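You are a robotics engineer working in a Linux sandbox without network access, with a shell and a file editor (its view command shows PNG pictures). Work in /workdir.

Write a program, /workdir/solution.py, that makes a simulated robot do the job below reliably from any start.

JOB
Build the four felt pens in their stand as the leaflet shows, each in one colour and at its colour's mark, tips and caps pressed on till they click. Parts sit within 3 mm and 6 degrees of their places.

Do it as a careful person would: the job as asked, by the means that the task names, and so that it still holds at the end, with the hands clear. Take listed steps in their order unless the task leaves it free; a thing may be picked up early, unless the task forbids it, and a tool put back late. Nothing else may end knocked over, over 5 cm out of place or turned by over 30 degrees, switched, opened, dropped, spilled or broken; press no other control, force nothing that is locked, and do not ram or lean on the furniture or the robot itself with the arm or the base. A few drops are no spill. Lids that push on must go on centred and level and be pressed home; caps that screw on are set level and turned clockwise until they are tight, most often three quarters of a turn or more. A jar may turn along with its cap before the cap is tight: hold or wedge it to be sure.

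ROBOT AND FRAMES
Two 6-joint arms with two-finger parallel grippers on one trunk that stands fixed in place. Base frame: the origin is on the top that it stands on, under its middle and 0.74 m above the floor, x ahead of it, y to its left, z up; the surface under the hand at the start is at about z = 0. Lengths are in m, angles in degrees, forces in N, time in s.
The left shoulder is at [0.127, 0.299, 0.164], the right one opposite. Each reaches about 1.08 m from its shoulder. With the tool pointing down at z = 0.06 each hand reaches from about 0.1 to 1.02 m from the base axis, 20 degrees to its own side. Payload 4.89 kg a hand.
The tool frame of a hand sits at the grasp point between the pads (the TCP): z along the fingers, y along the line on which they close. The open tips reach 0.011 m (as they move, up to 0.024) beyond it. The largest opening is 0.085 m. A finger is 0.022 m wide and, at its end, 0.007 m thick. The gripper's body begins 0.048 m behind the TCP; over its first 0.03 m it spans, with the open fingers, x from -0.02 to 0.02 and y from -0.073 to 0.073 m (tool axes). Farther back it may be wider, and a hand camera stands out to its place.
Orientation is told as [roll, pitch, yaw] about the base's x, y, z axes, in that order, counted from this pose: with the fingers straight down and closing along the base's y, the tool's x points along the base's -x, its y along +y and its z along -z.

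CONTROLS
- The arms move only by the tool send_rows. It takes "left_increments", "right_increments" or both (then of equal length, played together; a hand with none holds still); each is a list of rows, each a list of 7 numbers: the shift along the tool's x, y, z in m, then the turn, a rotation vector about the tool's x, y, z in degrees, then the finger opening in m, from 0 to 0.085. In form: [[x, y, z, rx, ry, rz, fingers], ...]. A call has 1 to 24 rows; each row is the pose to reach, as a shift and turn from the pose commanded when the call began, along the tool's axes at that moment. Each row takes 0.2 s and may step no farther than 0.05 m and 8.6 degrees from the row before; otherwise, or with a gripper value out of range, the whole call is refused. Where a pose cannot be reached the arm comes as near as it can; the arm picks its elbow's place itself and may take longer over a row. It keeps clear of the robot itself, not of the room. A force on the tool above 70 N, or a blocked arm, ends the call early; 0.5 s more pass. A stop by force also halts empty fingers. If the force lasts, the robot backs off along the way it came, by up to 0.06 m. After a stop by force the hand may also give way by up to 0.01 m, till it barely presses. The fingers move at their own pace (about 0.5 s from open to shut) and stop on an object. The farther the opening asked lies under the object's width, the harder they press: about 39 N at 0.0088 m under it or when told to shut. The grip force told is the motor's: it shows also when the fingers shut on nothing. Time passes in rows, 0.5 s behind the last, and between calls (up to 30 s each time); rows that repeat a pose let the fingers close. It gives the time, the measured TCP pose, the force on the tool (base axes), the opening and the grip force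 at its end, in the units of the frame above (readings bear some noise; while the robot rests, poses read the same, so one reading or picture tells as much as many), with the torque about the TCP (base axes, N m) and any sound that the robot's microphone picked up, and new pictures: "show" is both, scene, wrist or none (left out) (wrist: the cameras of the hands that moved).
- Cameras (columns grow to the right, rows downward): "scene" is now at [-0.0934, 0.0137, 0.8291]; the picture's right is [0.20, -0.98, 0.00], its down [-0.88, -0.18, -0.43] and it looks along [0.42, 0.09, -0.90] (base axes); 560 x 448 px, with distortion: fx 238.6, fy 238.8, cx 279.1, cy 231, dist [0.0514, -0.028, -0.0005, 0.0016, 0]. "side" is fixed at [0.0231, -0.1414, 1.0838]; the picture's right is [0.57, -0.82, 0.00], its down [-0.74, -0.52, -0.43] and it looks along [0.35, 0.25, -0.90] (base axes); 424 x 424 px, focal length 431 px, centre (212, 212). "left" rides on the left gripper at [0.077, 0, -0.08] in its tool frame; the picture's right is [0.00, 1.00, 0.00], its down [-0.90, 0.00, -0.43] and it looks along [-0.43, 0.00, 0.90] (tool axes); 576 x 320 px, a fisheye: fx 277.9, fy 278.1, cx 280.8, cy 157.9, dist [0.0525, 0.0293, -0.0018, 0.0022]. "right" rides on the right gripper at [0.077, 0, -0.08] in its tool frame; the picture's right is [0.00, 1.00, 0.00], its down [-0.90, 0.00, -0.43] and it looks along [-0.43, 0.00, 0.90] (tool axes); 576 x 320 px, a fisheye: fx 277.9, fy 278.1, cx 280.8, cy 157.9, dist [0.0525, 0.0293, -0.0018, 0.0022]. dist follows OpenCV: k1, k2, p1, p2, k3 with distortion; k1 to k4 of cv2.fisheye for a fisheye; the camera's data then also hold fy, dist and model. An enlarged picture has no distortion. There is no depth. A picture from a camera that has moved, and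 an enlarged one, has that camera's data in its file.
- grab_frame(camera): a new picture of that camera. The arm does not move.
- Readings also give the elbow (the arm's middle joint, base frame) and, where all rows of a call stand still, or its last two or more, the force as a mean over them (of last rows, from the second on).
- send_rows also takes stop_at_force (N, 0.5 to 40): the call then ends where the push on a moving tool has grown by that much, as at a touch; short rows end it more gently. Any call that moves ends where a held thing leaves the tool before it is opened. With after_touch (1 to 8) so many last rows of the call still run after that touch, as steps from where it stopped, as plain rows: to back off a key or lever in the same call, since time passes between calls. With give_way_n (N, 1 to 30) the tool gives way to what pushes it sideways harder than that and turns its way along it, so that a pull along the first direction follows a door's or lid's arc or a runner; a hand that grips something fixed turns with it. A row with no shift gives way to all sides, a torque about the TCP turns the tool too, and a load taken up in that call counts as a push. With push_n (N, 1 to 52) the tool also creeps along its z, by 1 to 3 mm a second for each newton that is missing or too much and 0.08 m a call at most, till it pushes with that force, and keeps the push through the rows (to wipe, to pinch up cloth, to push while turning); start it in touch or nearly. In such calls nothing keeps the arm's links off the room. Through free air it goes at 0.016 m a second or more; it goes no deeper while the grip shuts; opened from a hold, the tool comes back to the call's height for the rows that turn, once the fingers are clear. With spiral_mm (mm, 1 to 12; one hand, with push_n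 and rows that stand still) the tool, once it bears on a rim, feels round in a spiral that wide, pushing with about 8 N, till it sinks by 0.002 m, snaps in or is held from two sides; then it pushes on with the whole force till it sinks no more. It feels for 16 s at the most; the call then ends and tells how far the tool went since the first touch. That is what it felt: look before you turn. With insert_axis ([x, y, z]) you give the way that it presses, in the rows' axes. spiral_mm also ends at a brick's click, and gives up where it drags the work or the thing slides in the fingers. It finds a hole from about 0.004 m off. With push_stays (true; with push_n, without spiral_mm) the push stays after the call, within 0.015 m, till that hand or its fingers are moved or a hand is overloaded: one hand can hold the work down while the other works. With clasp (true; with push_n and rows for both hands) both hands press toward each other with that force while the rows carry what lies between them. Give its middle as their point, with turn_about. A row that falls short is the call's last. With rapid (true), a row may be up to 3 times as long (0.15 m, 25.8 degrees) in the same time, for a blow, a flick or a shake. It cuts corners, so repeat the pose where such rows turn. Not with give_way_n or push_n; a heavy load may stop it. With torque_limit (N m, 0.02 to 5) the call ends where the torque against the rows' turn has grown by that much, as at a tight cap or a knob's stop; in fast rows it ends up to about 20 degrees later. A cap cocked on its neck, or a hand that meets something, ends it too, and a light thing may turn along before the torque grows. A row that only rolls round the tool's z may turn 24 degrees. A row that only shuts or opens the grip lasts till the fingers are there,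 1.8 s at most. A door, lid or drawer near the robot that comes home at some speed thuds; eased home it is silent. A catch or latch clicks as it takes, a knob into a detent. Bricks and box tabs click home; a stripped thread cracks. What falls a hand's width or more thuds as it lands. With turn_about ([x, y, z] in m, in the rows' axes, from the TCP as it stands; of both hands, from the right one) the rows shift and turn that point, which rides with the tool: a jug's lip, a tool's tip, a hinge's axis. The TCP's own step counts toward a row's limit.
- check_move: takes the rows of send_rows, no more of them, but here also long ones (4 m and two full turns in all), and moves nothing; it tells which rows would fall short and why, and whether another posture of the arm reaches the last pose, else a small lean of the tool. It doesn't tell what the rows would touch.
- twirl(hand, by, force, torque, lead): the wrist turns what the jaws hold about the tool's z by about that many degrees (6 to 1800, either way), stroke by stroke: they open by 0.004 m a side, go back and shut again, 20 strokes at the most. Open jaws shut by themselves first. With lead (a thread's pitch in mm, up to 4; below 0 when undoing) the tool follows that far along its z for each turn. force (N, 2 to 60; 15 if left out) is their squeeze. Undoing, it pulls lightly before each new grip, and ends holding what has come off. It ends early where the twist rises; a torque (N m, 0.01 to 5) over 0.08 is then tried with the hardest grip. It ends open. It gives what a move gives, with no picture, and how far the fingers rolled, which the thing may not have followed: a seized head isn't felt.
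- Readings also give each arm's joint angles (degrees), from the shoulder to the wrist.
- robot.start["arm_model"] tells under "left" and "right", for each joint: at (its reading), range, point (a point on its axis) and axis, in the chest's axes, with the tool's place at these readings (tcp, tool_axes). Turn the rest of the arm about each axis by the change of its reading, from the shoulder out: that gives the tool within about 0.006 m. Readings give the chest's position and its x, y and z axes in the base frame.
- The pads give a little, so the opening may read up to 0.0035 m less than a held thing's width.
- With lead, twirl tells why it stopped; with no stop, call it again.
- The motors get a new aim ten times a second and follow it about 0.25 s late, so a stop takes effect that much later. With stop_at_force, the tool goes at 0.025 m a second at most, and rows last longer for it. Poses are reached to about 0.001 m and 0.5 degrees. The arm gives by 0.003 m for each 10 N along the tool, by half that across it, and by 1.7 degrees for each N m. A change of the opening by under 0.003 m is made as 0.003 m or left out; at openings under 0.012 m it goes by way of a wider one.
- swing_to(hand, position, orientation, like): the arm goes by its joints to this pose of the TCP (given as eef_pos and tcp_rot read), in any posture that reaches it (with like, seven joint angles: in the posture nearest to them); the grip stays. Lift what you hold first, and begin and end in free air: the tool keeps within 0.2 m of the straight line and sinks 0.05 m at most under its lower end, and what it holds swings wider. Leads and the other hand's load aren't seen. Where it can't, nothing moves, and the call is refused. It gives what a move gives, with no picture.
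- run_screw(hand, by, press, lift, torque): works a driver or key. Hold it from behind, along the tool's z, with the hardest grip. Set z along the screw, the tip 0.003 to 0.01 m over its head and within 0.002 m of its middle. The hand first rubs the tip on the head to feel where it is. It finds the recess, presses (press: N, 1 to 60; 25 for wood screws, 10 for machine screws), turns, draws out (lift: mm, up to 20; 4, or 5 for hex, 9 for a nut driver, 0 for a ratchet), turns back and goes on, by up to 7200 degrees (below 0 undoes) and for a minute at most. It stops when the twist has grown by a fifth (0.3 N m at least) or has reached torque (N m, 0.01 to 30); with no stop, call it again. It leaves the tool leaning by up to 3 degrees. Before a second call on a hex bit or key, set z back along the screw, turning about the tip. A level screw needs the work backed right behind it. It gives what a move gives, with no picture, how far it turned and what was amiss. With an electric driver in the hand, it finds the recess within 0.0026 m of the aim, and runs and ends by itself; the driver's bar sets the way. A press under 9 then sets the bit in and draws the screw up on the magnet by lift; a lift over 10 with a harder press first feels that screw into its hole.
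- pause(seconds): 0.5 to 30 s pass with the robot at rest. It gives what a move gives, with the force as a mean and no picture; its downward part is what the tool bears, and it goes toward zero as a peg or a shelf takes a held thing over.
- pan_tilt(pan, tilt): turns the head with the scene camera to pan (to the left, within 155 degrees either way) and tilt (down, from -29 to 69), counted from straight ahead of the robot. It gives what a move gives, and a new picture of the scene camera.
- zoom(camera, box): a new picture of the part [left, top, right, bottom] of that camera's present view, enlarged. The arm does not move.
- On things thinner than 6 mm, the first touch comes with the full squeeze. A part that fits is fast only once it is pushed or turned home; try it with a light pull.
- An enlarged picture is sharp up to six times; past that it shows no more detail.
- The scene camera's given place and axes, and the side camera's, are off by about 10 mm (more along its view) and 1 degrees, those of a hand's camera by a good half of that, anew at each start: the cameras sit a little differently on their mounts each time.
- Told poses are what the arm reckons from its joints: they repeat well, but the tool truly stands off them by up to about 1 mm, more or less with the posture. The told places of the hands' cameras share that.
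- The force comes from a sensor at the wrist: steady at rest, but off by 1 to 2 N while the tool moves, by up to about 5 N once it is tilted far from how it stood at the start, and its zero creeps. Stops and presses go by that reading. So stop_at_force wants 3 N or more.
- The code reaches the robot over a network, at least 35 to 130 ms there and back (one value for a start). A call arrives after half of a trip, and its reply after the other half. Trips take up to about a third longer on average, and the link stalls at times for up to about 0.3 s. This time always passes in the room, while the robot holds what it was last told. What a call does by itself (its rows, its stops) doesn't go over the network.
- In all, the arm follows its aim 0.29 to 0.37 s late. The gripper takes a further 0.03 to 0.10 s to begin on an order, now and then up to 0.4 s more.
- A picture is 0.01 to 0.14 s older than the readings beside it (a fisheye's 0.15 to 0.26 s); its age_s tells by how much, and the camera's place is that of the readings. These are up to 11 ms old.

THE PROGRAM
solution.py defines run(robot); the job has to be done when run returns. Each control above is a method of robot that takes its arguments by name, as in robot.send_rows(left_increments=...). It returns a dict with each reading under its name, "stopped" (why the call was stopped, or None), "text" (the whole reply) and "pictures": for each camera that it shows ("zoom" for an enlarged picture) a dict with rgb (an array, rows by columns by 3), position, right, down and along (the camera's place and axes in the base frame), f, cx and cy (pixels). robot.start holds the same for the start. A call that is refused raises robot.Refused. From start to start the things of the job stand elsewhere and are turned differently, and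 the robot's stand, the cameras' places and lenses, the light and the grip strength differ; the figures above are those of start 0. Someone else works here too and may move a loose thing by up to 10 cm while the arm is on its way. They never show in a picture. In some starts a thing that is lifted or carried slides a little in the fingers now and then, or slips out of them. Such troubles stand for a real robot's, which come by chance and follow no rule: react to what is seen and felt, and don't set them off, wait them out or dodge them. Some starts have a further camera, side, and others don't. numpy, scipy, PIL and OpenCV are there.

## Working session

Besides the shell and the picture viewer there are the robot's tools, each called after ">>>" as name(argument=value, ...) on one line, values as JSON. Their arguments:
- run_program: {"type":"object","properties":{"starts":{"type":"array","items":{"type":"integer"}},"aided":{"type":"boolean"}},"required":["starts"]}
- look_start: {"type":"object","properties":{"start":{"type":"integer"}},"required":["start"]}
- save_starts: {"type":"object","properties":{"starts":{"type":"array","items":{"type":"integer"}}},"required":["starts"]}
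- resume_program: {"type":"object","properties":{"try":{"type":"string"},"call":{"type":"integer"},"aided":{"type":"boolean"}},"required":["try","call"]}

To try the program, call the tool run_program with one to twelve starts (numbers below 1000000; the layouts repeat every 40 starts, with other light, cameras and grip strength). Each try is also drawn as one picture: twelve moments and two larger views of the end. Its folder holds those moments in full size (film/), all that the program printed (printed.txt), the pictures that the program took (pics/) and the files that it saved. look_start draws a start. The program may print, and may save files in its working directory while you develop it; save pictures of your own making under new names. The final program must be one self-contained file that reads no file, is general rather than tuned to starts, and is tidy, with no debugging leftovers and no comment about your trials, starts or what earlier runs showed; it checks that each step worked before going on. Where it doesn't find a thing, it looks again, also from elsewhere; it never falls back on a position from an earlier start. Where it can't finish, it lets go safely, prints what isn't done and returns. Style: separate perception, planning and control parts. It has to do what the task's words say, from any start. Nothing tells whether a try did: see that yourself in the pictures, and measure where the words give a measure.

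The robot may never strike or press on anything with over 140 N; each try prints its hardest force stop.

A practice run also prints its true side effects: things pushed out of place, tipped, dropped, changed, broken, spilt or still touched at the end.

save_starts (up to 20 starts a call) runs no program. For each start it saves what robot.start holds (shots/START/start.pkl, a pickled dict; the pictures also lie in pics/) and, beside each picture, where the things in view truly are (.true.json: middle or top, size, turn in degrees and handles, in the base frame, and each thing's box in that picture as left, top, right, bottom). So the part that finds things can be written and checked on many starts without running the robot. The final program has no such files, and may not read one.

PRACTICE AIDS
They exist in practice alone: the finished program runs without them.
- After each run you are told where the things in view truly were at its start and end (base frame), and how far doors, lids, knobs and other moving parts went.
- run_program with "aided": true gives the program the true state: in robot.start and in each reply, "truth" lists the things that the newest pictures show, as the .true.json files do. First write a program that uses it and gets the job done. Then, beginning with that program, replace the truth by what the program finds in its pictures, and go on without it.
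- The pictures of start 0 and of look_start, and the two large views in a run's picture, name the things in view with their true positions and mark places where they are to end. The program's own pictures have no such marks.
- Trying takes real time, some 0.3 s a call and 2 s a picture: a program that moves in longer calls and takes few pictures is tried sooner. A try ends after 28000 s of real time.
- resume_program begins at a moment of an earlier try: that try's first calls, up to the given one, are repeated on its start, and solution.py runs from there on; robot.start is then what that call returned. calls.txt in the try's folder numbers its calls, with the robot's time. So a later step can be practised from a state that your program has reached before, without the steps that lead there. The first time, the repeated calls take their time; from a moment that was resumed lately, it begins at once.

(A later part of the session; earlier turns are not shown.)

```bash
        ease = Posture.holding(self.base, frame).ease
        return 2 * ramp(room, 4 * MM, 0) + 0.3 * ramp(room, 0.02, 0) + ramp(ease, 0.04, 0)

    def route(self, start, goal, opening, load=None):
        """The lowest free way up and across to above a goal, as rows, or None."""
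        def is_free(frame):
            return (self.clearance(frame, opening) > 6 * MM
                    and (not load or self.part_room(moved(load, frame)) > 10 * MM))

        for lift in (0, 0.02, 0.04, 0.07, 0.1, 0.14, 0.2):
            height = max(start[2, 3], goal[2, 3]) + lift
            first, last = (shifted(frame, (height - frame[2, 3]) * UP) for frame in (start, goal))
            if all(map(is_free, sweep(self.base, first, last, 0.025))):
                return straight(start, first) + sweep(self.base, first, last)
        return None


def eased(frame_at, row_shift):
    """Rows along a path, given as a function from 0 to 1, that start and end gently."""
    count = 1
    while True:
        shares = np.linspace(0, 1, count + 1)
        frames = [frame_at(share) for share in shares - 0.07 * np.sin(2 * np.pi * shares)]
        excess = max(max(norm(b[:3, 3] - a[:3, 3]) / row_shift,
                         norm(turn_vector(b[:3, :3] @ a[:3, :3].T)) / ROW_TURN)
                     for a, b in zip(frames, frames[1:]))
        if excess <= 1 and count > 1:
            return frames[1:]
        count = max(int(count * excess), count) + 1


def straight(start, goal, row_shift=ROW_SHIFT):
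    """Rows along the straight line from one tool frame to another."""
    shift, spin = goal[:3, 3] - start[:3, 3], turn_vector(goal[:3, :3] @ start[:3, :3].T)
    return eased(lambda share: pose(turn(share * spin) @ start[:3, :3],
                                    start[:3, 3] + share * shift), row_shift)


def sweep(base, start, goal, row_shift=ROW_SHIFT):
    """Rows from one tool frame to another along which the joints turn steadily."""
    first, last = (Posture.holding(base, frame).values for frame in (start, goal))
    return eased(lambda share: Posture(base, first + share * (last - first)).frame, row_shift)


def viewpoints(base, present, target, offset):
    """Tool frames that aim the hand's camera at a target from about this offset, best first."""
    aim = swing(-UP, -unit(offset))
    roll = Posture.holding(base, present).roll
    for stretch in (1, 1.2, 1.5):
        axes = [aim @ turn(yaw * UP) @ turn([0, CAMERA_GAZE, 0]) @ FINGERS_DOWN for yaw in YAWS[::2]]
        frames = [pose(each, target + stretch * offset - each @ CAMERA_PLACE) for each in axes]
        postures = [Posture.holding(base, frame) for frame in frames]
        costs = [abs(each.roll - roll) + 2 * ramp(each.ease, 0.04, 0) for each in postures]
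        yield from (frames[k] for k in np.argsort(costs))


def camera_pose(eye, yaw, lean):
    """The tool frame with its camera at `eye`, leaning and turned from looking straight down."""
    axes = turn(yaw * UP) @ turn([0, CAMERA_GAZE - lean, 0]) @ FINGERS_DOWN
    return pose(axes, eye - axes @ CAMERA_PLACE)


def calibration_poses(stand):
    """Tool frames that show the stand from many sides and in several parts of the picture."""
    for yaw, lean, distance, aside in ((0, 0, 0.33, 0.11), (0, 0, 0.33, -0.11), (0, -22, 0.3, 0),
                                       (0, 30, 0.27, 0), (70, 5, 0.3, 0.08), (-70, 5, 0.3, -0.08)):
        offset = turn(yaw * DEG * UP) @ turn([0, -lean * DEG, 0]) @ [0, aside, distance]
        yield camera_pose(stand.middle + offset, yaw * DEG, lean * DEG)


@dataclass(frozen=True, eq=False)
class Grasp:
    """A way to take a part: the tool's frame, and the part as it then sits in that frame."""

    frame: np.ndarray
    held: Part
    width: float
    opening: float
    cost: float

    @property
    def lift(self):
        """How far over the grasp the fingers are clear of the part and it of its holder."""
        part = moved(self.held, self.frame)
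        highest = max(part.top[2], part.at(0)[2]) + part.shape.radius * norm(part.axis[:2])
        return HOVER + highest - lowest_fingertip(self.frame)


def lowest_fingertip(frame):
    return apply(frame, fingertip(0) * UP)[2] - PAD_HALF_WIDTH * abs(frame[2, 0])


def side_hold(slant, depth):
    """A part's frame in the tool, with its foot where it meets the pads, and the pads' length on it.

    The part's axis slants from the tool's -z; the pads' corner reaches `depth` beyond it.
    """
    sign = 1 if slant >= 0 else -1
    axis = np.array([-np.sin(slant), 0, -np.cos(slant)])
    belly = sign * np.array([-np.cos(slant), 0, np.sin(slant)])
    corner = np.array([np.copysign(PAD_HALF_WIDTH, belly[0]), 0, fingertip(0)])
    line = corner - depth * belly + np.arange(-30, 30, 0.25)[:, None] * MM * axis
    chord = line[(np.abs(line[:, 0]) <= PAD_HALF_WIDTH) & (line[:, 2] <= fingertip(0))]
    across = np.array([0.0, 1.0, 0.0])
    return pose(np.c_[np.cross(across, axis), across, axis], chord[0]), norm(chord[-1] - chord[0])


def side_grasps(part, to_fit):
    """Grasps across a part's waist: those that can fit it, or those that can lay it down."""
    shape, axis = part.shape, part.axis
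    if part.upright:
        axis, depth, closings = np.sign(axis[2]) * UP, PAD_HALF_WIDTH, heading(YAWS)
    else:
        depth = min(shape.radius - 1.3 * MM, 7 * MM)
        closings = [sign * unit(np.cross(UP, axis)) for sign in (-1, 1)]
    slants = ({0: 0, 20: 0.3, -20: 0.5, 45: 0.6, 55: 1, -45: 1.2, 35: 1.3, 65: 1.6, -60: 1.8}
              if to_fit else {s * a: abs(a - 90) / 40 for s in (-1, 1) for a in (50, 70, 90, 110, 130)})
    for slant, cost in slants.items():
        hold, chord = side_hold(slant * DEG, depth)
        best = shape.grip[0] if to_fit else shape.waist.mean() - chord / 2
        for entry in best + np.array([0] if part.upright else range(-24, 25, 3)) * MM:
            contact = min(entry + chord, shape.waist[1]) - max(entry, shape.waist[0])
            if contact < 5 * MM or (to_fit and entry < shape.grip[1]):
                continue
            held = replace(part, frame=shifted(hold, -entry * hold[:3, 2]))
            for closing in closings:
                frame = pose(np.c_[np.cross(closing, axis), closing, axis],
                             part.at(entry) - entry * axis) @ inverse(held.frame)
                if -frame[2, 2] > np.cos(57 * DEG):
                    yield Grasp(frame, held, 2 * shape.radius, 2 * (shape.radius + shape.clip),
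                                cost + 2 * abs(entry - best) / np.ptp(shape.waist))


def end_grasps(part):
    """Grasps of a lying cap by its two ends."""
    if part.shape is CAP and abs(part.axis[2]) < 0.2:
        for sign, x in itertools.product((-1, 1), (0, -5 * MM, 5 * MM)):
            closing = sign * unit(part.axis * [1, 1, 0])
            axes = np.c_[np.cross(closing, -UP), closing, -UP]
            frame = pose(axes, part.middle - axes @ [x, 0, fingertip(CAP.length) - 6 * MM])
            yield Grasp(frame, moved(part, inverse(frame)), CAP.length, CAP.length + 2 * MM,
                        1.5 + 100 * abs(x))


def free_grasps(space, grasps):
    """Those of the grasps that have room, each with its fingers opened to suit, best first."""
    waiting = []
    for grasp in sorted(grasps, key=lambda each: each.cost):
        while waiting and waiting[0].cost < grasp.cost:
            yield waiting.pop(0)
        room = space.way_down(grasp.frame, grasp.opening, grasp.lift)
        if room > 2 * FINGER_GAP:
            waiting.append(replace(grasp, opening=grasp.opening + min(room, 12 * MM),
                                   cost=grasp.cost + space.strain(grasp.frame, room / 2)))
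            waiting.sort(key=lambda each: each.cost)
    yield from waiting


def entry_depth(shape):
    """How far a part goes down from where it first meets its place till it is seated."""
    rim = {BARREL: Stand.hole_depth, CAP: TIPPED.length}.get(shape, BARREL.length)
    return rim - shape.seat


def release_opening(shape):
    return 2 * (shape.radius + shape.clip) + 10 * MM


def finger_stop(frame, shape, seat):
    """How far over its seat a part has to be let go, so that the fingers clear the barrel."""
    rim = seat.at(entry_depth(shape))[2]
    return max(rim + 2 * MM - lowest_fingertip(frame), 0) if shape is CORE else 0


def fittings(space, held, seat):
    """Tool frames in which a held part would sit in its seat, best first."""
    found = []
    for yaw in YAWS:
        frame = pose(turn(yaw * UP), seat.at(0)) @ inverse(held.frame)
        stop = finger_stop(frame, held.shape, seat)
        room = space.way_down(shifted(frame, stop * UP), release_opening(held.shape),
                              entry_depth(held.shape) + HOVER - stop)
        if room > 3 * MM:
            posture = Posture.holding(space.base, frame)
            found.append((space.strain(frame, room) + 0.1 * abs(posture.roll), frame))
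    return [frame for _, frame in sorted(found, key=lambda entry: entry[0])]


def direct_grasps(part, seat, space, seat_space):
    """Grasps with which a part can be taken where it is and put into its seat."""
    fits = {}
    for grasp in free_grasps(space, side_grasps(part, to_fit=True)):
        key = grasp.held.frame.round(4).tobytes()
        if key not in fits:
            fits[key] = bool(fittings(seat_space, grasp.held, seat))
        if fits[key]:
            yield grasp


def layings(space, held, present):
    """Tool frames that lay a held part on a free spot of the table, handy for a direct grasp."""
    down = np.cross(held.axis, [0, 1, 0] if abs(held.axis[1]) < 0.5 else [1, 0, 0])
    down = unit(down * np.sign(down[2]))
    grip = pose(np.c_[down, np.cross(held.axis, down), held.axis], held.middle)
    spots = [np.array([x, y, held.shape.radius])
             for x in np.arange(0.14, 0.47, 0.02) for y in np.arange(-0.5, 0.51, 0.02)]
    costs = [norm(spot - present[:3, 3]) - 12 * space.room(spot[None], held.shape.length / 2, 0.04)
             for spot in spots]
    roll = Posture.holding(space.base, present).roll
    for spot in (spots[k] for k in np.argsort(costs)[:200]):
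        found = []
        for axis in heading(YAWS[::2]):
            frame = pose(np.c_[-UP, np.cross(axis, -UP), axis], spot) @ inverse(grip)
            if (space.part_room(moved(held, frame)) > 0.015
                    and space.way_down(frame, laying_opening(held), 0.04) > 4 * MM):
                options = [g for g in side_grasps(moved(held, frame), to_fit=True) if g.cost < 0.7]
                follow = next(free_grasps(space, options), None)
                if follow and follow.cost < 1.3:
                    twist = abs(Posture.holding(space.base, frame).roll - roll)
                    found.append((follow.cost + space.strain(frame, 1) + 0.1 * twist, frame))
        yield from (frame for _, frame in sorted(found, key=lambda entry: entry[0])[:2])


def laying_opening(held):
    return release_opening(held.shape) if abs(held.axis[1]) < 0.5 else held.shape.length + 0.012


def rolls(space, part):
    """Strokes of the shut fingers over a lying part that roll it into the open, best first.

    Each is the tool frame at the first touch and the shift from there.
    """
    found = []
    along, waist = unit(part.axis * [1, 1, 0]), part.at(part.shape.waist.mean())
    before = space.room(waist[None], 0, 0.035)
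    for sign, flip, behind, slide in itertools.product(
            (-1, 1), (-1, 1), np.array([17, 13, 10, 7, 5]) * MM, np.array([0, -4, 4]) * MM):
        way, travel = sign * np.cross(UP, along), behind - 2 * MM
        axes = np.c_[flip * way, np.cross(-UP, flip * way), -UP]
        touch = waist + slide * along + (PAD_HALF_WIDTH - behind) * way + part.shape.radius * UP
        frame = pose(axes, touch + fingertip(0) * UP)
        rolled = replace(part, frame=shifted(part.frame, travel * way))
        gain = space.room(waist[None] + travel * way, 0, 0.035) - before
        if (gain > MM and space.part_room(rolled) > min(space.part_room(part), 0) - MM
                and all(space.way_down(shifted(frame, k * travel * way), 0, HOVER) > FINGER_GAP
                        for k in (0, 2))):
            found.append((0.1 * abs(slide) - gain, frame, 2 * travel * way))
    return [stroke for _, *stroke in sorted(found, key=lambda entry: entry[0])]


def upright_grips(space, tip_point, yaws, opening, twist=0.0):
    """Upright tool frames with the fingertips at a point and room to twist, best first."""
    found = []
    for yaw in yaws:
        frame = pose(turn(yaw * UP) @ FINGERS_DOWN, tip_point + fingertip(0) * UP)
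        roll = Posture.holding(space.base, frame).roll
        room = min(space.way_down(turned(frame, turn(angle * UP), tip_point), opening, 0.04)
                   for angle in np.linspace(0, twist, int(abs(twist) / 0.5) + 2))
        if room > 3 * MM and abs(roll - twist) < 170 * DEG:
            found.append((space.strain(frame, room) + 0.1 * abs(roll - twist / 2), frame))
    return [frame for _, frame in sorted(found, key=lambda entry: entry[0])]


EOF
cat > src/50_control.py <<'EOF'
# ======================================================================================
# Control
# ======================================================================================

ROWS_PER_CALL = 20
FEELING_HEIGHT = 0.1  # fingers that go down below this height do so slowly, minding the force
TOUCH_FORCE, BUMP_FORCE, PRESS_FORCE = 4, 9, 52


class Setback(Exception):
    """A step did not go as planned, so the job has to look again and try anew."""


class Arm:
    """One arm: its readings, the pose it was last told, and the part in its fingers."""

    def __init__(self, robot, side):
        self.robot, self.side, self.reading = robot, side, robot.start
        self.base = np.add(robot.start["arm_model"][side]["point"][0], robot.start["chest position"])
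        picture = robot.start["pictures"].get(side) or robot.grab_frame(camera=side)["pictures"][side]
        self.camera = HandCamera(picture)
        self.mount = inverse(self.frame) @ camera_frame(picture)
        self.aim, self.opening = self.frame, WIDE_OPEN
        self.load = None  # in the tool's frame

    @property
    def frame(self):
        turns = Rotation.from_euler("xyz", self.reading[self.side + "_tcp_rot"], degrees=True)
        return pose(turns.as_matrix() @ FINGERS_DOWN, self.reading[self.side + "_eef_pos"])

    @property
    def force(self):
        return np.array(self.reading[self.side + "_force"])

    @property
    def width(self):
        return self.reading[self.side + "_grip_width"]

    def call(self, control, **arguments):
        reply = getattr(self.robot, control)(**arguments)
        self.reading = {**self.reading, **reply}
        return reply

    def rows(self, frames):
        """The argument that tells these tool frames, counted from the pose told last."""
        rows, last = [], np.zeros(3)
        for frame in frames:
            change = inverse(self.aim) @ frame
            spin = turn_vector(change[:3, :3])
            last = min(spin, spin - 2 * np.pi * unit(spin), key=lambda each: norm(each - last))
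            rows.append([float(value) for value in (*change[:3, 3], *last / DEG, self.opening)])
        return {self.side + "_increments": rows}

    def can_follow(self, frames):
        picks = np.unique(np.linspace(0, len(frames) - 1, 24).round().astype(int))
        try:
            reply = self.robot.check_move(**self.rows([frames[k] for k in picks]))
        except self.robot.Refused:
            return False
        return "fall short" not in reply["text"]

    def follow(self, frames, **options):
        """Moves through tool frames; tells whether it came to the end."""
        for first in range(0, len(frames), ROWS_PER_CALL):
            batch = frames[first:first + ROWS_PER_CALL]
            reply = self.call("send_rows", **self.rows(batch), **options)
            if reply["stopped"] or "out of reach" in reply["text"]:
                self.settle()
                return False
            self.aim = batch[-1]
        return True

    def settle(self):
        """Lets the arm come to rest and counts further moves from where it then is."""
        self.call("pause", seconds=0.5)
        self.aim = self.frame

    def feel(self, goal, force=TOUCH_FORCE, pace=2.5 * MM):
        """Goes slowly in a straight line; tells whether it came there without a touch."""
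        return self.follow(straight(self.aim, goal, pace), stop_at_force=force)

    def rise(self, height):
        """Goes straight up, at first slowly."""
        clear = shifted(self.aim, min(height, 0.02) * UP)
        rows = straight(self.aim, clear, 8 * MM) + straight(clear, shifted(self.aim, height * UP))
        if not self.follow(rows):
            raise Setback("the hand was stopped on its way up")

    def set_fingers(self, opening):
        self.opening = opening
        self.follow([self.aim] * 2)

    def travel(self, space, goals, opening=None):
        """Goes to the first of the goals that it can get to; returns its number, or None."""
        opening = self.opening if opening is None else opening
        widest = max(opening, self.width)
        for number, goal in enumerate(goals):
            rows = space.clearance(goal, max(opening, 0.02)) > 0 and space.route(
                self.aim, goal, widest, self.load)
            drop = rows[-1][2, 3] - goal[2, 3] if rows else 0
            if (not rows or space.way_down(goal, opening, drop) < 0
                    or not self.can_follow(rows + straight(rows[-1], goal))):
                continue
            self.opening = opening
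            careful = np.clip(FEELING_HEIGHT - lowest_fingertip(goal), 0, drop)
            if not (self.follow(rows + straight(rows[-1], shifted(goal, careful * UP)))
                    and (careful == 0 or self.feel(goal, BUMP_FORCE, 7 * MM))):
                raise Setback("the hand was stopped on its way")
            return number
        return None

    def look(self, points):
        """An enlarged picture of these points."""
        self.settle()
        box = self.camera.box_around(local(self.aim @ self.mount @ self.camera.correction, points))
        picture = self.robot.zoom(camera=self.side, box=box)["pictures"]["zoom"]
        return View(picture, self.camera, finger_boxes(self.aim, self.width + MM))

    def press(self, floor):
        """Pushes down step by step till a click is heard, and takes the push off again.

        It gives up at the greatest force or when the TCP has come down to `floor`.
        """
        start, unloaded = self.frame, self.force[2]
        clicked = False
        for _ in range(30):
            drift = np.clip((self.frame - start)[:3, 3] * [1, 1, 0], -MM, MM)
            self.follow([shifted(self.aim, -0.5 * drift - 1.5 * MM * UP)] * 2)
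            clicked = any(word in self.reading["text"] for word in ("snap", "click"))
            if clicked or self.force[2] - unloaded > PRESS_FORCE or self.frame[2, 3] < floor:
                break
        self.follow(straight(self.aim, pose(start[:3, :3], self.frame[:3, 3]), 3 * MM))
        return clicked or "snap" in self.reading["text"]


EOF
cat > src/60_job.py <<'EOF'
# ======================================================================================
# The job
# ======================================================================================

REST_HEIGHT = 0.35
SURVEY_HEIGHT = 0.44
TRIES_PER_PART = 9


class Job:
    """Builds the pens step by step; one arm works while the other rests at its side."""

    def __init__(self, robot):
        self.arms = [Arm(robot, side) for side in ("left", "right")]
        self.world = World()
        self.stale = False  # whether things may have moved since the last survey

    # ---------------------------------------------------------------- moving about

    def rest_pose(self, arm):
        return pose(FINGERS_DOWN, [arm.base[0] + 0.34, 1.05 * arm.base[1], REST_HEIGHT])

    def space(self, arm, but=None):
        other, = (each for each in self.arms if each is not arm)
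        resting = Posture.holding(other.base, self.rest_pose(other))
        return Space(arm.base, self.world.solids(but) + resting.solids)

    def rest(self, arm):
        """Takes an arm up over everything and out to its own side."""
        goal = self.rest_pose(arm)
        if np.abs(arm.aim - goal).max() > 0.02:
            high = shifted(arm.aim, (REST_HEIGHT - arm.aim[2, 3]) * UP)
            if not arm.follow(straight(arm.aim, high) + sweep(arm.base, high, goal)):
                arm.travel(self.space(arm), [goal])

    def travel(self, arm, goals, opening=None):
        for other in self.arms:
            if other is not arm:
                self.rest(other)
        return arm.travel(self.space(arm), goals, opening)

    def reach(self, arm, goals, opening=None):
        number = self.travel(arm, goals, opening)
        if number is None:
            raise Setback("the hand cannot get there")
        return number

    def view(self, arm, target, offset, radius):
        """A picture of a ball about the target, from about this offset."""
        self.reach(arm, viewpoints(arm.base, arm.aim, target, offset))
        return arm.look(around(target, radius))

    def nearest_arms(self, point):
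        return sorted(self.arms, key=lambda arm: norm(arm.base - point))

    # ---------------------------------------------------------------- finding things

    def scan(self, arm, spots):
        """Pictures from high above of these spots, given for the left side of the table."""
        views = []
        for x, y in spots:
            spot = np.array([x, np.sign(arm.base[1]) * y, 0])
            eye = np.array([np.clip(x, 0.3, 0.45), spot[1], SURVEY_HEIGHT])
            goal = camera_pose(eye, 0, np.arctan2(x - eye[0], SURVEY_HEIGHT))
            if self.travel(arm, [goal], None if arm.load else WIDE_OPEN) is not None:
                views.append(arm.look(spot + 0.21 * heading(YAWS[::6])))
        return views

    def scan_table(self, wide):
        spots = [(0.32, y) for y in (0.48, 0.32, 0.16, 0)]
        if wide:
            spots += [(0.12, y) for y in (0, 0.17, 0.34, 0.58)] + [(0.32, 0.64)]
            spots += [(0.54, y) for y in (0.6, 0.42, 0.24)]
        return spots

    def prepare(self):
        """Looks the table over and calibrates each hand's camera on the stand."""
        world, scans = self.world, {}
        for arm in sorted(self.arms, key=lambda each: -abs(each.aim[1, 3])):
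            self.rest(arm)
        for wide in (False, True):
            for arm in self.arms:
                views = self.scan(arm, self.scan_table(wide))
                arm.camera.set_balance(views)
                scans[arm] = [view.renewed() for view in views]
            self.find_furniture(scans)
            if world.stand:
                break
        else:
            raise Setback("the stand is nowhere to be seen")
        for arm in reversed(self.arms):
            self.calibrate(arm)
        self.take_stock({arm: [view.renewed() for view in scans[arm]] for arm in self.arms})

    def calibrate(self, arm):
        for _ in range(3):
            views = [arm.look(self.world.stand.middle + 0.125 * heading(YAWS))
                     for goal in calibration_poses(self.world.stand)
                     if self.travel(arm, [goal]) is not None]
            if calibrate(arm.camera, views):
                return
            self.find_furniture({each: self.scan(each, self.scan_table(False)) for each in self.arms})
        raise Setback(f"the {arm.side} hand's camera could not be calibrated")

    def find_furniture(self, scans):
        world = self.world
        views = [view for each in scans.values() for view in each]
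        world.leaflet = find_leaflet(views) or world.leaflet
        world.stand = find_block(Stand, views)
        known = [world.stand] if world.stand else []
        world.rack, world.board = find_holders(scans.values(), known)

    def take_stock(self, scans):
        """Notes where the blocks and all parts that are still needed are."""
        world = self.world
        last_stand = world.stand
        self.find_furniture(scans)
        if not world.stand:
            world.stand = last_stand
            raise Setback("the stand is nowhere to be seen")
        world.holes = world.holes or read_marks(world.stand, sum(scans.values(), []))
        world.loose = {}
        self.note_parts([found for views in scans.values() for found in self.search(views)])
        if world.board:
            world.board = face_board(world.board, sum(scans.values(), []), world.loose.values())
        self.stale = False

    def wanted(self):
        held = [(arm.load.shape, arm.load.colour) for arm in self.arms if arm.load]
        return [(shape, colour) for shape in STEPS for colour in COLOURS
                if shape not in self.world.built[colour] and (shape, colour) not in held]

    def search(self, views):
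        world = self.world
        known = world.pens() + world.stand.prints + (world.leaflet.solids if world.leaflet else [])
        shapes = [shape for shape in STEPS if any(shape is each for each, _ in self.wanted())]
        return find_parts(shapes, views, world.blocks, known)

    def note_parts(self, sightings):
        for part, _ in sorted(sightings, key=lambda sighting: -sighting[1]):
            if ((part.shape, part.colour) in self.wanted()
                    and not any(part.overlaps(other) for other in self.world.loose.values())):
                self.world.loose.setdefault((part.shape, part.colour), part)

    def survey(self, wide=False):
        self.take_stock({arm: self.scan(arm, self.scan_table(wide)) for arm in self.arms})

    def inspect(self, arm, part):
        """Looks at a part and its neighbours from two sides and close by."""
        world, radius = self.world, 0.04 + part.shape.length / 1.4
        aside = 0.075 * heading(bearing(part.axis) + 55 * DEG)
        offsets = sorted((0.21 * UP + aside, 0.21 * UP - aside),
                         key=lambda offset: norm(part.middle + offset - arm.aim[:3, 3]))
        views = [self.view(arm, part.middle, offset, radius) for offset in offsets]
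        for name in ("stand", "rack", "board"):
            block = getattr(world, name)
            if block and block.solids[0].distance(part.middle) < 0.04:
                block, support = fit_outline(block, views, (1, 1, 0.5, 0.05, 0.05, 0.5), 3 * MM)
                if support < 0.3:
                    raise Setback(f"the {name} has moved")
                setattr(world, name, block)
        sightings = [(each, trust) for each, trust in self.search(views)
                     if norm(each.middle - part.middle) < radius]
        key = part.shape, part.colour
        near = {k: world.loose.pop(k) for k, each in list(world.loose.items())
                if norm(each.middle - part.middle) < radius + 0.02}
        self.note_parts(sightings)
        self.note_parts([(each, 0) for k, each in near.items() if k != key])
        if key not in world.loose:
            raise Setback(f"the {part} is not where it was")
        return world.loose[key]

    # ---------------------------------------------------------------- taking parts

    def fetch(self, shape, colour, tries):
        """Takes a part so that it can be fitted, or else moves it to where that is possible."""
        world, key = self.world, (shape, colour)
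        if self.stale:
            self.survey()
        if key not in world.loose:
            self.survey(wide=True)
        if key not in world.loose:
            raise Setback(f"the {colour} {shape.name} is nowhere to be seen")
        part = world.loose[key]
        arms = self.nearest_arms(part.middle)
        if not part.upright:
            part = self.inspect(arms[0], part)
        for arm in arms:
            if self.pick(arm, part, direct_grasps(part, world.seated(*key), self.space(arm, key),
                                                  self.space(arm, colour))):
                return
            if self.pick(arm, part, free_grasps(self.space(arm, key), [
                    *side_grasps(part, to_fit=False), *end_grasps(part)])):
                return self.lay_down(arm)
        if not any(self.roll(arm, part) for arm in arms if not part.upright):
            raise Setback(f"there is no room to take the {part}")

    def confirm(self, arm, part):
        """Looks past the fingers at a part; returns how far it is from where it was thought."""
        view = arm.look(around(part.middle, 0.6 * part.shape.length + 0.01))
        seen, trust = refine_part(part, [view], self.world.blocks)
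        height = part.shape.grip[0]
        shift = (seen.at(height) - part.at(height)) * [1, 1, part.upright]
        if trust < LEAST_TRUST or seen.colour != part.colour or norm(shift) > 3.5 * MM:
            raise Setback(f"the {part} is not where it was")
        return shift

    def pick(self, arm, part, grasps):
        """Takes a part with the first grasp that the arm can get to; tells whether there is one."""
        for grasp in itertools.islice(grasps, 8):
            if self.travel(arm, [shifted(grasp.frame, grasp.lift * UP)], grasp.opening) is not None:
                break
        else:
            return False
        goal = shifted(grasp.frame, self.confirm(arm, part))
        arrived = (arm.feel(shifted(goal, (grasp.lift - 0.6 * HOVER) * UP), pace=6 * MM)
                   and arm.feel(goal, pace=4 * MM))
        if not arrived:
            if arm.frame[2, 3] - goal[2, 3] > 2 * MM:
                raise Setback(f"the fingers met something on their way to the {part}")
            arm.follow([shifted(arm.aim, MM * UP)])
        arm.set_fingers(0)
        del self.world.loose[part.shape, part.colour]
        if abs(arm.width - grasp.width) > 3.5 * MM:
            arm.set_fingers(grasp.opening)
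            raise Setback(f"the fingers did not close on the {part}")
        arm.load = moved(grasp.held, inverse(arm.frame) @ goal)
        arm.rise(max(grasp.lift, part.shape.sunk + 0.025))
        return True

    def lay_down(self, arm):
        """Lays the held part on a free spot of the table."""
        for frame in itertools.islice(layings(self.space(arm), arm.load, arm.aim), 12):
            if self.travel(arm, [shifted(frame, 0.012 * UP)]) is not None:
                break
        else:
            raise Setback(f"there is no room to lay down the {arm.load}")
        arm.feel(frame, pace=2 * MM)
        part = moved(arm.load, frame)
        self.let_go(arm, laying_opening(arm.load))
        self.world.loose[part.shape, part.colour] = part

    def let_go(self, arm, opening, height=0.05):
        arm.set_fingers(opening)
        arm.load = None
        arm.rise(height)

    def roll(self, arm, part):
        """Rolls a part away from what it lies against; tells whether there is room for that."""
        strokes = rolls(self.space(arm, (part.shape, part.colour)), part)
        number = self.travel(arm, [shifted(frame, HOVER * UP) for frame, _ in strokes], 0.03)
        if number is None:
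            return False
        frame, stroke = strokes[number]
        frame = shifted(frame, self.confirm(arm, part))
        arm.set_fingers(0)
        arm.feel(shifted(frame, 4 * MM * UP), pace=5 * MM) and arm.feel(
            shifted(frame, -4 * MM * UP), 3, 1.2 * MM)
        if abs(arm.frame[2, 3] - frame[2, 3]) > 2.5 * MM:
            raise Setback(f"the fingertips did not land on the {part}")
        arm.follow([shifted(arm.aim, -1.5 * MM * UP)])
        arm.feel(shifted(arm.aim, stroke), BUMP_FORCE)
        arm.rise(0.04)
        self.world.loose[part.shape, part.colour] = moved(part, pose(np.eye(3), stroke / 2))
        return True

    # ---------------------------------------------------------------- fitting parts

    def find_seat(self, view, shape, colour, screens=()):
        """Where exactly a part has to go, from a close view of its place."""
        world = self.world
        stand, support = fit_outline(world.stand, [view], (2, 2, 1, 0.1, 0.1, 1), 3 * MM,
                                     [*screens, *world.pens()])
        if support > 0.5:
            world.stand = stand
        seat = world.seated(shape, colour)
        if shape is not BARREL:
            pen, support = fit_outline(world.seated(TIPPED if shape is CAP else BARREL, colour),
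                                       [view], (0.6, 0.6, 0.3, 0.5, 0.5, 1), 2 * MM,
                                       [*screens, *world.pens(colour), *world.stand.solids])
            rim = pen.at(shape.seat + entry_depth(shape))
            seat = replace(seat, frame=pose(np.eye(3), rim - entry_depth(shape) * UP))
        if support < 0.4:
            raise Setback("the stand has moved")
        return seat

    def line_up(self, arm):
        """Looks at the held part over its place; returns the tool frame that seats it, and it."""
        shape, colour = arm.load.shape, arm.load.colour
        rim = self.world.seated(shape, colour).at(entry_depth(shape))
        part = moved(arm.load, arm.aim)
        view = arm.look(np.vstack([around(rim, 0.05), around(part.top, 0.012)]))
        self.check_grip(arm)
        part, trust = fit_held(moved(arm.load, arm.aim), view, arm.aim)
        if trust < 0.35:
            raise Setback(f"the {part} has shifted in the fingers")
        arm.load = moved(part, inverse(arm.aim))
        seat = self.find_seat(view, shape, colour, part.solids)
        upright = turned(arm.aim, swing(part.axis, UP), part.at(0))
        return shifted(upright, seat.at(0) - part.at(0)), seat

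    def check_grip(self, arm):
        if arm.load and arm.width < 1.3 * arm.load.shape.radius:
            part, arm.load = arm.load, None
            raise Setback(f"the {part} slipped out of the fingers")

    def fit(self, arm):
        """Puts the held part into its place in the pen, and lets go of it."""
        shape, colour = arm.load.shape, arm.load.colour
        depth = entry_depth(shape)
        frames = fittings(self.space(arm, colour), arm.load, self.world.seated(shape, colour))
        if self.travel(arm, [shifted(frame, (depth + HOVER) * UP) for frame in frames]) is None:
            return self.lay_down(arm)
        for nudge in ([0, 0], [1.3, 0], [-1.3, 0], [0, 1.3], [0, -1.3], [2.6, 0], [-2.6, 0]):
            home, seat = self.line_up(arm)
            home = shifted(home, np.c_[np.cross(home[:3, 1], UP), home[:3, 1]] @ nudge * MM)
            if self.insert(arm, home, seat):
                self.world.built[colour].append(shape)
                return self.let_go(arm, release_opening(shape), 0.055)
            self.check_grip(arm)
            arm.rise(home[2, 3] + depth + HOVER - arm.aim[2, 3])
        self.lay_down(arm)

    def insert(self, arm, home, seat):
        """Goes down to the frame that seats the held part; tells whether the part went in."""
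        shape = seat.shape
        depth = entry_depth(shape)
        if not arm.feel(shifted(home, (depth + 3 * MM) * UP), pace=6 * MM):
            return False
        arm.settle()
        arm.follow([shifted(home, (depth + 2 * MM) * UP)] * 2)
        if shape is TIP:
            return arm.press(home[2, 3] - 1.5 * MM)
        if arm.feel(shifted(home, (depth - 5 * MM) * UP), pace=1.6 * MM):
            arm.feel(shifted(home, (finger_stop(home, shape, seat) + 0.5 * MM) * UP), 5, 5 * MM)
        self.check_grip(arm)
        entered = depth - (arm.frame[2, 3] - home[2, 3])
        return entered > (depth - 9 * MM if shape is CAP else 6 * MM)

    def press_cap(self, arm, colour):
        """Presses a cap home with the shut fingertips; tells whether it clicked."""
        cap = self.world.seated(CAP, colour)
        frames = upright_grips(self.space(arm, colour), cap.top, YAWS, 0)
        frame = frames[self.reach(arm, [shifted(each, HOVER * UP) for each in frames], 0)]
        arm.feel(shifted(frame, -2 * MM * UP), pace=2 * MM)
        clicked = "snap" in arm.reading["text"] or arm.press(frame[2, 3] - 3 * MM)
        arm.rise(0.04)
        return clicked

    def turn_clip(self, arm, colour):
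        """Turns a pen till its clip points along the stand, as on the leaflet."""
        world = self.world
        for _ in range(4):
            cap = world.seated(CAP, colour)
            view = self.view(arm, cap.top, 0.16 * UP, 0.045)
            world.stand, _ = fit_outline(world.stand, [view], (2, 2, 1, 0.1, 0.1, 1), 3 * MM,
                                         world.pens())
            cap, trust = refine_part(world.seated(CAP, colour), [view], [])
            clip = find_clip(cap, view)
            if trust < LEAST_TRUST or clip is None:
                raise Setback(f"the {colour} cap is not on its pen")
            twist = wrap(bearing(world.stand.frame[:3, 0]) - clip)
            if abs(twist) < 3 * DEG:
                return
            frames = upright_grips(self.space(arm, colour), cap.at(30 * MM), [clip, clip + np.pi],
                                   0.03, twist)
            frame = frames[self.reach(arm, [shifted(each, 0.032 * UP) for each in frames], 0.03)]
            if arm.feel(frame, pace=6 * MM):
                arm.set_fingers(2 * CAP.radius - 3 * MM)
                arm.follow(straight(arm.aim, turned(arm.aim, turn(twist * UP), arm.aim[:3, 3])))
            self.let_go(arm, 0.03, 0.04)

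    # ---------------------------------------------------------------- the whole job

    def recover(self):
        """After a setback: lifts the hands clear and marks what is known as doubtful."""
        self.stale = True
        for arm in self.arms:
            arm.settle()
            if arm.aim[2, 3] < 0.22:
                arm.follow(straight(arm.aim, shifted(arm.aim, 0.07 * UP), 0.012))
            if arm.load and arm.width < 1.3 * arm.load.shape.radius:
                arm.load = None

    def advance(self, shape, colour, tries):
        """Does the next thing that brings a part nearer to its place."""
        if not any(arm.load for arm in self.arms):
            self.fetch(shape, colour, tries)
        elif self.stale:
            self.survey()
        for arm in self.arms:
            if arm.load:
                self.fit(arm)
                if shape is CAP and CAP in self.world.built[colour]:
                    self.turn_clip(arm, colour)
                    self.press_cap(arm, colour)

    def build(self):
        self.prepare()
        for step, shape in enumerate(STEPS):
            tries = {colour: 0 for colour in COLOURS if len(self.world.built[colour]) == step}
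            while tries:
                held = [arm.load.colour for arm in self.arms if arm.load]
                colour = held[0] if held else min(tries, key=lambda each: tries[each] // 3)
                try:
                    self.advance(shape, colour, tries[colour])
                except Setback as setback:
                    print(f"Looking again, since {setback}.")
                    self.recover()
                tries[colour] += 1
                if shape in self.world.built[colour] or tries[colour] == TRIES_PER_PART:
                    del tries[colour]

    def finish(self):
        for arm in self.arms:
            self.rest(arm)
        missing = [f"{colour} {shape.name}" for shape in STEPS for colour in COLOURS
                   if shape not in self.world.built[colour]]
        print("Not fitted: " + ", ".join(missing) + "." if missing else "All four pens are built.")


def run(robot):
    job = Job(robot)
    try:
        job.build()
    except Setback as setback:
        print(f"Giving up, since {setback}.")
    job.finish()
EOF
python - <<'EOF'
p='src/30_perception.py';s=open(p).read()
s=s.replace('''        axes = np.array([picture["right"], picture["down"], picture["along"]]).T
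        self.told = pose(Rotation.from_matrix(axes).as_matrix(), picture["position"])
''','''        self.told = camera_frame(picture)
''').replace('''class HandCamera:''','''def camera_frame(picture):
    """Where the robot reckons that a picture was taken from."""
    axes = np.array([picture["right"], picture["down"], picture["along"]]).T
    return pose(Rotation.from_matrix(axes).as_matrix(), picture["position"])


class HandCamera:''')
s=s.replace('''def find_leaflet''','''def find_holders(view_sets, known):
    """The rack and the board, which look alike but for their height; None if not seen."""
    views = [view for each in view_sets for view in each]
    blocks = []
    for _ in range(2):
        block = find_block(Board, views, [*known, *blocks])
        blocks += [block] if block else []
    blocks.sort(key=lambda block: block.middle[2])
    rise = Rack.size[2] - Board.size[2]
    rack = blocks.pop() if blocks and (len(blocks) == 2 or blocks[0].frame[2, 3] > rise / 2) else None
    return rack and Rack(shifted(rack.frame, -rise * UP)), blocks[0] if blocks else None


def find_leaflet''')
s=s.replace('''    block, support = fit_outline(kind(frame), views, (8, 8, 4, 0.3, 0.3, 4), 5 * MM)
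    return block if support > 0.4 else None''','''    nearest = min(views, key=lambda view: norm(view.eye - frame[:3, 3]))
    views = [view for view in views if view.camera is nearest.camera]
    block = kind(frame)
    for reach in (8 * MM, 3 * MM):
        block, support = fit_outline(block, views, (8, 8, 8, 0.2, 0.2, 4), reach)
    return block if support > 0.3 else None''')
open(p,'w').write(s)
p='src/20_kit.py';s=open(p).read()
s=s.replace('''    def seated(self, shape, colour, hole):''','''    @property
    def prints(self):
        """The space in which its coloured marks could be mistaken for parts."""
        half = np.array([self.size[0] / 2, 8 * MM, 12 * MM])
        middles = np.array([[0, self.mark_y, self.size[2]], [0, -self.size[1] / 2 + 4 * MM, 0.015]])
        return [Box(self.frame, middle - half, middle + half) for middle in middles]

    def seated(self, shape, colour, hole):''')
open(p,'w').write(s)
EOF
mkdir -p dbg && cat > dbg/debug.py <<'EOF'


# ---- DEBUG (not part of the final program)
import pickle as _pk, traceback as _tb, time as _time, builtins as _bi
_LOG=[];_REC=[];_T=[0.0];_NZ=[0];_JOB=[None]
def _f(v,k=1e3,n=1): return '['+' '.join(f'{x*k:.{n}f}' for x in np.ravel(v))+']'
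def _log(*a): _LOG.append(f'{_T[0]:.0f}s c{len(_REC)} z{_NZ[0]-1} '+' '.join(map(str,a)))
def print(*a): _log('##',*a)
def _p(p): return f'{p} {_f(p.middle)} yaw {bearing(p.axis)/DEG:.0f} pitch {np.arcsin(np.clip(p.axis[2],-1,1))/DEG:.1f}'
class _Robot:
    def __init__(s,r): s.r=r;s.start=r.start;s.Refused=r.Refused
    def __getattr__(s,name):
        def f(**kw):
            try: rep=getattr(s.r,name)(**kw)
            except s.Refused as e:
                _REC.append((name,kw,str(e)));_log('REFUSED',name,e);raise
            _REC.append((name,kw,{**rep,'pictures':{k:{a:b for a,b in v.items() if a!='rgb'} for k,v in rep['pictures'].items()}}))
            _T[0]=rep.get('t',_T[0]);_NZ[0]+=name=='zoom'
            if name=='check_move' and 'short' in rep['text']: _log('  check:',rep['text'][:150])
            if rep['stopped']: _log('  stop:',rep['stopped'][:110])
            if 'out of reach' in rep['text']: _log('  OUT OF REACH')
            if 'heard' in rep: _log('  heard:',rep['heard'])
            return rep
        return f
def _wrap(owner,name,after=None,before=None):
    get=(lambda n:owner[n]) if isinstance(owner,dict) else (lambda n:getattr(owner,n))
    try: old=get(name)
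    except (KeyError,AttributeError): return
    def new(*a,**k):
        if before: before(*a,**k)
        r=old(*a,**k)
        if after: after(r,*a,**k)
        return r
    owner.__setitem__(name,new) if isinstance(owner,dict) else setattr(owner,name,new)
_G=globals();_LAST={}
_wrap(_G,'fit_outline',lambda r,t,*a,**k:_LAST.__setitem__(type(t).__name__,(r[1],r[0].middle-t.middle,r[0])))
_wrap(_G,'refine_part',lambda r,t,v,*a,**k:_LAST.__setitem__('refine',r))
_wrap(_G,'calibrate',lambda r,c,v:_log('calib',len(v),r and _f(r.middle),_f(c.correction[:3,3]),_f(turn_vector(c.correction[:3,:3]),1/DEG,2)))
_wrap(_G,'find_parts',lambda r,*a,**k:_log('  seen',' '.join(f'{p.colour[:3]}-{p.shape.name[:3]}:{t:.2f}' for p,t in r)))
_wrap(_G,'fit_held',lambda r,p,v,t:_log('  held',f'{r[1]:.2f}','foot',_f((r[0].at(0)-p.at(0))@t[:3,:3]),'tilt',_f(np.cross(p.axis,r[0].axis)@t[:3,:3],1/DEG)))
_wrap(_G,'find_clip',lambda r,c,v:_log('  clip',r and round(wrap(r-bearing(_JOB[0].world.stand.frame[:3,0]))/DEG,1),_p(c),f"{_LAST['refine'][1]:.2f}"))
def _stock(r,j,s):
    w=j.world;_log('stock',*[f'{type(b).__name__} {_f(b.frame[:3,3])} {bearing(b.frame[:3,0])/DEG:.1f}' for b in (*w.blocks,w.leaflet) if b],'missing',[f'{c} {s.name}' for s,c in j.wanted() if (s,c) not in w.loose])
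_wrap(Job,'take_stock',_stock)
_wrap(Job,'inspect',lambda r,j,a,p:_log('inspect',_p(r),'moved',_f(r.middle-p.middle)))
_wrap(Job,'confirm',lambda r,j,a,p:_log('  confirm',a.side,p,_f(r),f"{_LAST['refine'][1]:.2f}",'tilt',round(np.arccos(min(1,-a.aim[2,2]))/DEG),'open',_f(a.opening)))
_wrap(Job,'pick',lambda r,j,a,p,g:_log('pick',r,a.side,p,'w',_f(a.width),a.load and _f(a.load.at(0))+_f(a.load.axis,1,2)))
_wrap(Job,'lay_down',lambda r,j,a:_log('laid',_f(a.aim[:3,3])))
_wrap(Job,'roll',lambda r,j,a,p:_log('roll',r,p))
_wrap(Job,'find_seat',lambda r,j,v,s,c,*a:_log('  seat',_f(r.at(0)),'stand',f"{_LAST['Stand'][0]:.2f}",_f(_LAST['Stand'][1]),*(() if s is BARREL else ('pen',f"{_LAST['Part'][0]:.2f}",_f(_LAST['Part'][1])))))
_wrap(Job,'insert',lambda r,j,a,h,s:_log('insert',r,s,'off',_f((a.frame-h)[:3,3]),'F',_f(a.force,1)))
def _press(r,a,floor):
    R=[x[2] for x in _REC[_LAST['n']:] if x[0]=='send_rows']
    _log('  press',r,' '.join(f"{(x[a.side+'_eef_pos'][2]-floor)*1e3:.1f}/{x[a.side+'_force'][2]:.0f}" for x in R))
_wrap(Arm,'press',_press,lambda *a:_LAST.__setitem__('n',len(_REC)))
_wrap(Job,'recover',None,lambda j,*a:_log('  last fits',{k:round(v[0],2) for k,v in _LAST.items() if k not in('n','refine')},'refine' in _LAST and _p(_LAST['refine'][0])+f" {_LAST['refine'][1]:.2f}"))
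_wrap(Job,'__init__',lambda r,j,rb:_JOB.__setitem__(0,j))
_run=run
def run(robot):
    t0=_time.process_time()
    try: _run(_Robot(robot))
    except Exception: _log('## CRASH',_tb.format_exc()[-700:])
    if not hasattr(robot,'replay'):
        open('log.txt','w').write('\n'.join(_LOG)+'\n');_pk.dump((robot.start,_REC),open('rec.pkl','wb'))
        L=[l.replace('## ','').replace('Looking again, since ','') for l in _LOG if '##' in l]
        _bi.print(' | '.join(L[:5]+L[5:][-1:]),f'({len(L)-1} setbacks, cpu {_time.process_time()-t0:.0f})')
EOF
cat > build.sh <<'EOF'
#!/bin/sh
# build.sh [final]: joins src/*.py (plus the debug hooks unless "final") into solution.py
cd /workdir
if [ "$1" = final ]; then cat src/*.py > solution.py; else cat src/*.py dbg/debug.py $1 > solution.py; fi
python -c "import ast;ast.parse(open('solution.py').read())" && python solution.py && wc -l solution.py
EOF
chmod +x build.sh; ./build.sh
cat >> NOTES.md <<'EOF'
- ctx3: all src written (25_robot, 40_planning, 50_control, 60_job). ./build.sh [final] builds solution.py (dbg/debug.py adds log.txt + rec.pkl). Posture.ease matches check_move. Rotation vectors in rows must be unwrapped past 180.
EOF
cat > exp/t7.py <<'EOF'
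import sys;sys.path.insert(0,'/workdir');sys.path.insert(0,'/workdir/exp')
from t2 import *
class A: pass
for st in map(int,sys.argv[1:]):
    j=Job.__new__(Job);j.world=World();j.arms=[];scans={}
    for side,y in (('left',.42),('right',-.42)):
        a=A();a.side=side;a.base=np.array([.06,y,.164]);a.load=None;j.arms.append(a)
        cam,stand,V,C=load(st,side);scans[a]=V+C[:1]
    t0=time.time();j.take_stock(scans);w=j.world
    print(st,len(w.loose),[type(b).__name__+str((b.frame[:3,3]*1e3).round()) for b in w.blocks+[w.leaflet] if b],round(time.time()-t0))
    out=''
    for key,p in sorted(w.loose.items(),key=lambda kv:STEPS.index(kv[0][0])):
        t0=time.time();a=j.nearest_arms(p.middle)[0];sp=j.space(a,key)
        g=next(direct_grasps(p,w.seated(*key),sp,j.space(a,key[1])),None);r='D'
        if not g:
            g=next(free_grasps(sp,[*side_grasps(p,False),*end_grasps(p)]),None);r='M'
            if g: f=next(layings(sp,g.held,g.frame),None);r+='!' if f is None else str((f[:2,3]*100).round())
        if not g: r='R%d'%len(rolls(sp,p))
        out+=f' {p.shape.name[:3]}:{r}{g.cost if g else 0:.1f}/{time.time()-t0:.0f}s'
    print(out)
EOF
(python exp/t7.py 1 4 5 > /tmp/o1 &  python exp/t7.py 7 12 15 > /tmp/o2; wait); cat /tmp/o1 /tmp/o2
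```

```text
2032 solution.py
1 16 ['Stand[294. -16.  -0.]', 'Rack[306. 267.  -0.]', 'Board[ 315. -256.   -2.]'] 14
 bar:D0.1/0s bar:D0.1/0s bar:D0.1/0s bar:D0.1/0s ink:D0.1/0s ink:D0.1/0s ink:D0.1/0s ink:D0.3/0s tip:D2.9/0s tip:D2.0/1s tip:D1.4/1s tip:D0.8/0s cap:D3.8/0s cap:D2.9/0s cap:M[ 32. -43.]2.1/1s cap:D2.3/1s
4 16 ['Stand[214.   3.  -0.]', 'Rack[254. 334.  -1.]', 'Board[ 266. -205.   -0.]', 'Leaflet[452. 108.   0.]'] 16
 bar:D0.2/0s bar:D0.3/0s bar:D0.1/0s bar:D0.1/0s ink:D0.6/0s ink:D0.6/0s ink:D0.4/0s ink:D0.5/0s tip:D1.7/1s tip:R00.0/0s tip:D2.3/1s tip:R160.0/0s cap:D0.8/0s cap:D1.8/0s cap:D2.3/1s cap:D2.1/1s
5 15 ['Stand[293.  43.  -1.]', 'Rack[306. 319.  -1.]', 'Board[ 315. -204.   -0.]'] 15
 bar:D0.1/0s bar:D0.1/0s bar:D0.1/0s ink:D0.4/0s ink:D0.5/0s ink:D0.1/0s ink:D0.1/0s tip:D1.5/1s tip:R20.0/0s tip:M[ 12. -14.]2.9/3s tip:R00.0/0s cap:D0.2/0s cap:D2.8/1s cap:D2.9/1s cap:D2.2/1s
7 15 ['Stand[318.   6.   0.]', 'Rack[301. 289.  -2.]', 'Board[ 315. -255.   -0.]'] 14
 bar:D0.1/0s bar:D0.1/0s bar:D0.1/0s bar:D0.1/0s ink:D0.4/0s ink:D0.1/0s ink:D0.5/0s ink:D0.1/0s tip:R00.0/0s tip:M[ 17. -20.]0.7/0s tip:D2.1/0s tip:R80.0/0s cap:D0.2/0s cap:D0.2/0s cap:D1.2/0s
12 16 ['Stand[242.  90.   0.]', 'Rack[251. 324.   0.]', 'Board[ 265. -206.    0.]', 'Leaflet[454.  -0.   0.]'] 14
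 bar:D0.3/0s bar:D0.1/0s bar:D0.1/0s bar:D0.1/0s ink:D0.7/0s ink:D0.7/0s ink:D0.4/0s ink:D0.5/0s tip:D1.5/1s tip:D1.5/1s tip:D1.6/0s tip:R00.0/0s cap:D0.2/0s cap:D2.8/1s cap:D0.2/0s cap:D1.2/0s
15 14 ['Stand[265.  22.  -1.]', 'Rack[301. 241.  -1.]', 'Board[ 315. -305.    0.]'] 12
 bar:D0.1/0s bar:D0.1/0s bar:D0.1/0s ink:D0.1/0s ink:D0.5/0s ink:D0.1/0s ink:D0.1/0s tip:R00.0/0s tip:D1.4/1s tip:R00.0/0s cap:D4.0/0s cap:D0.2/0s cap:D0.8/0s cap:M[ 34. -12.]2.2/1s
```

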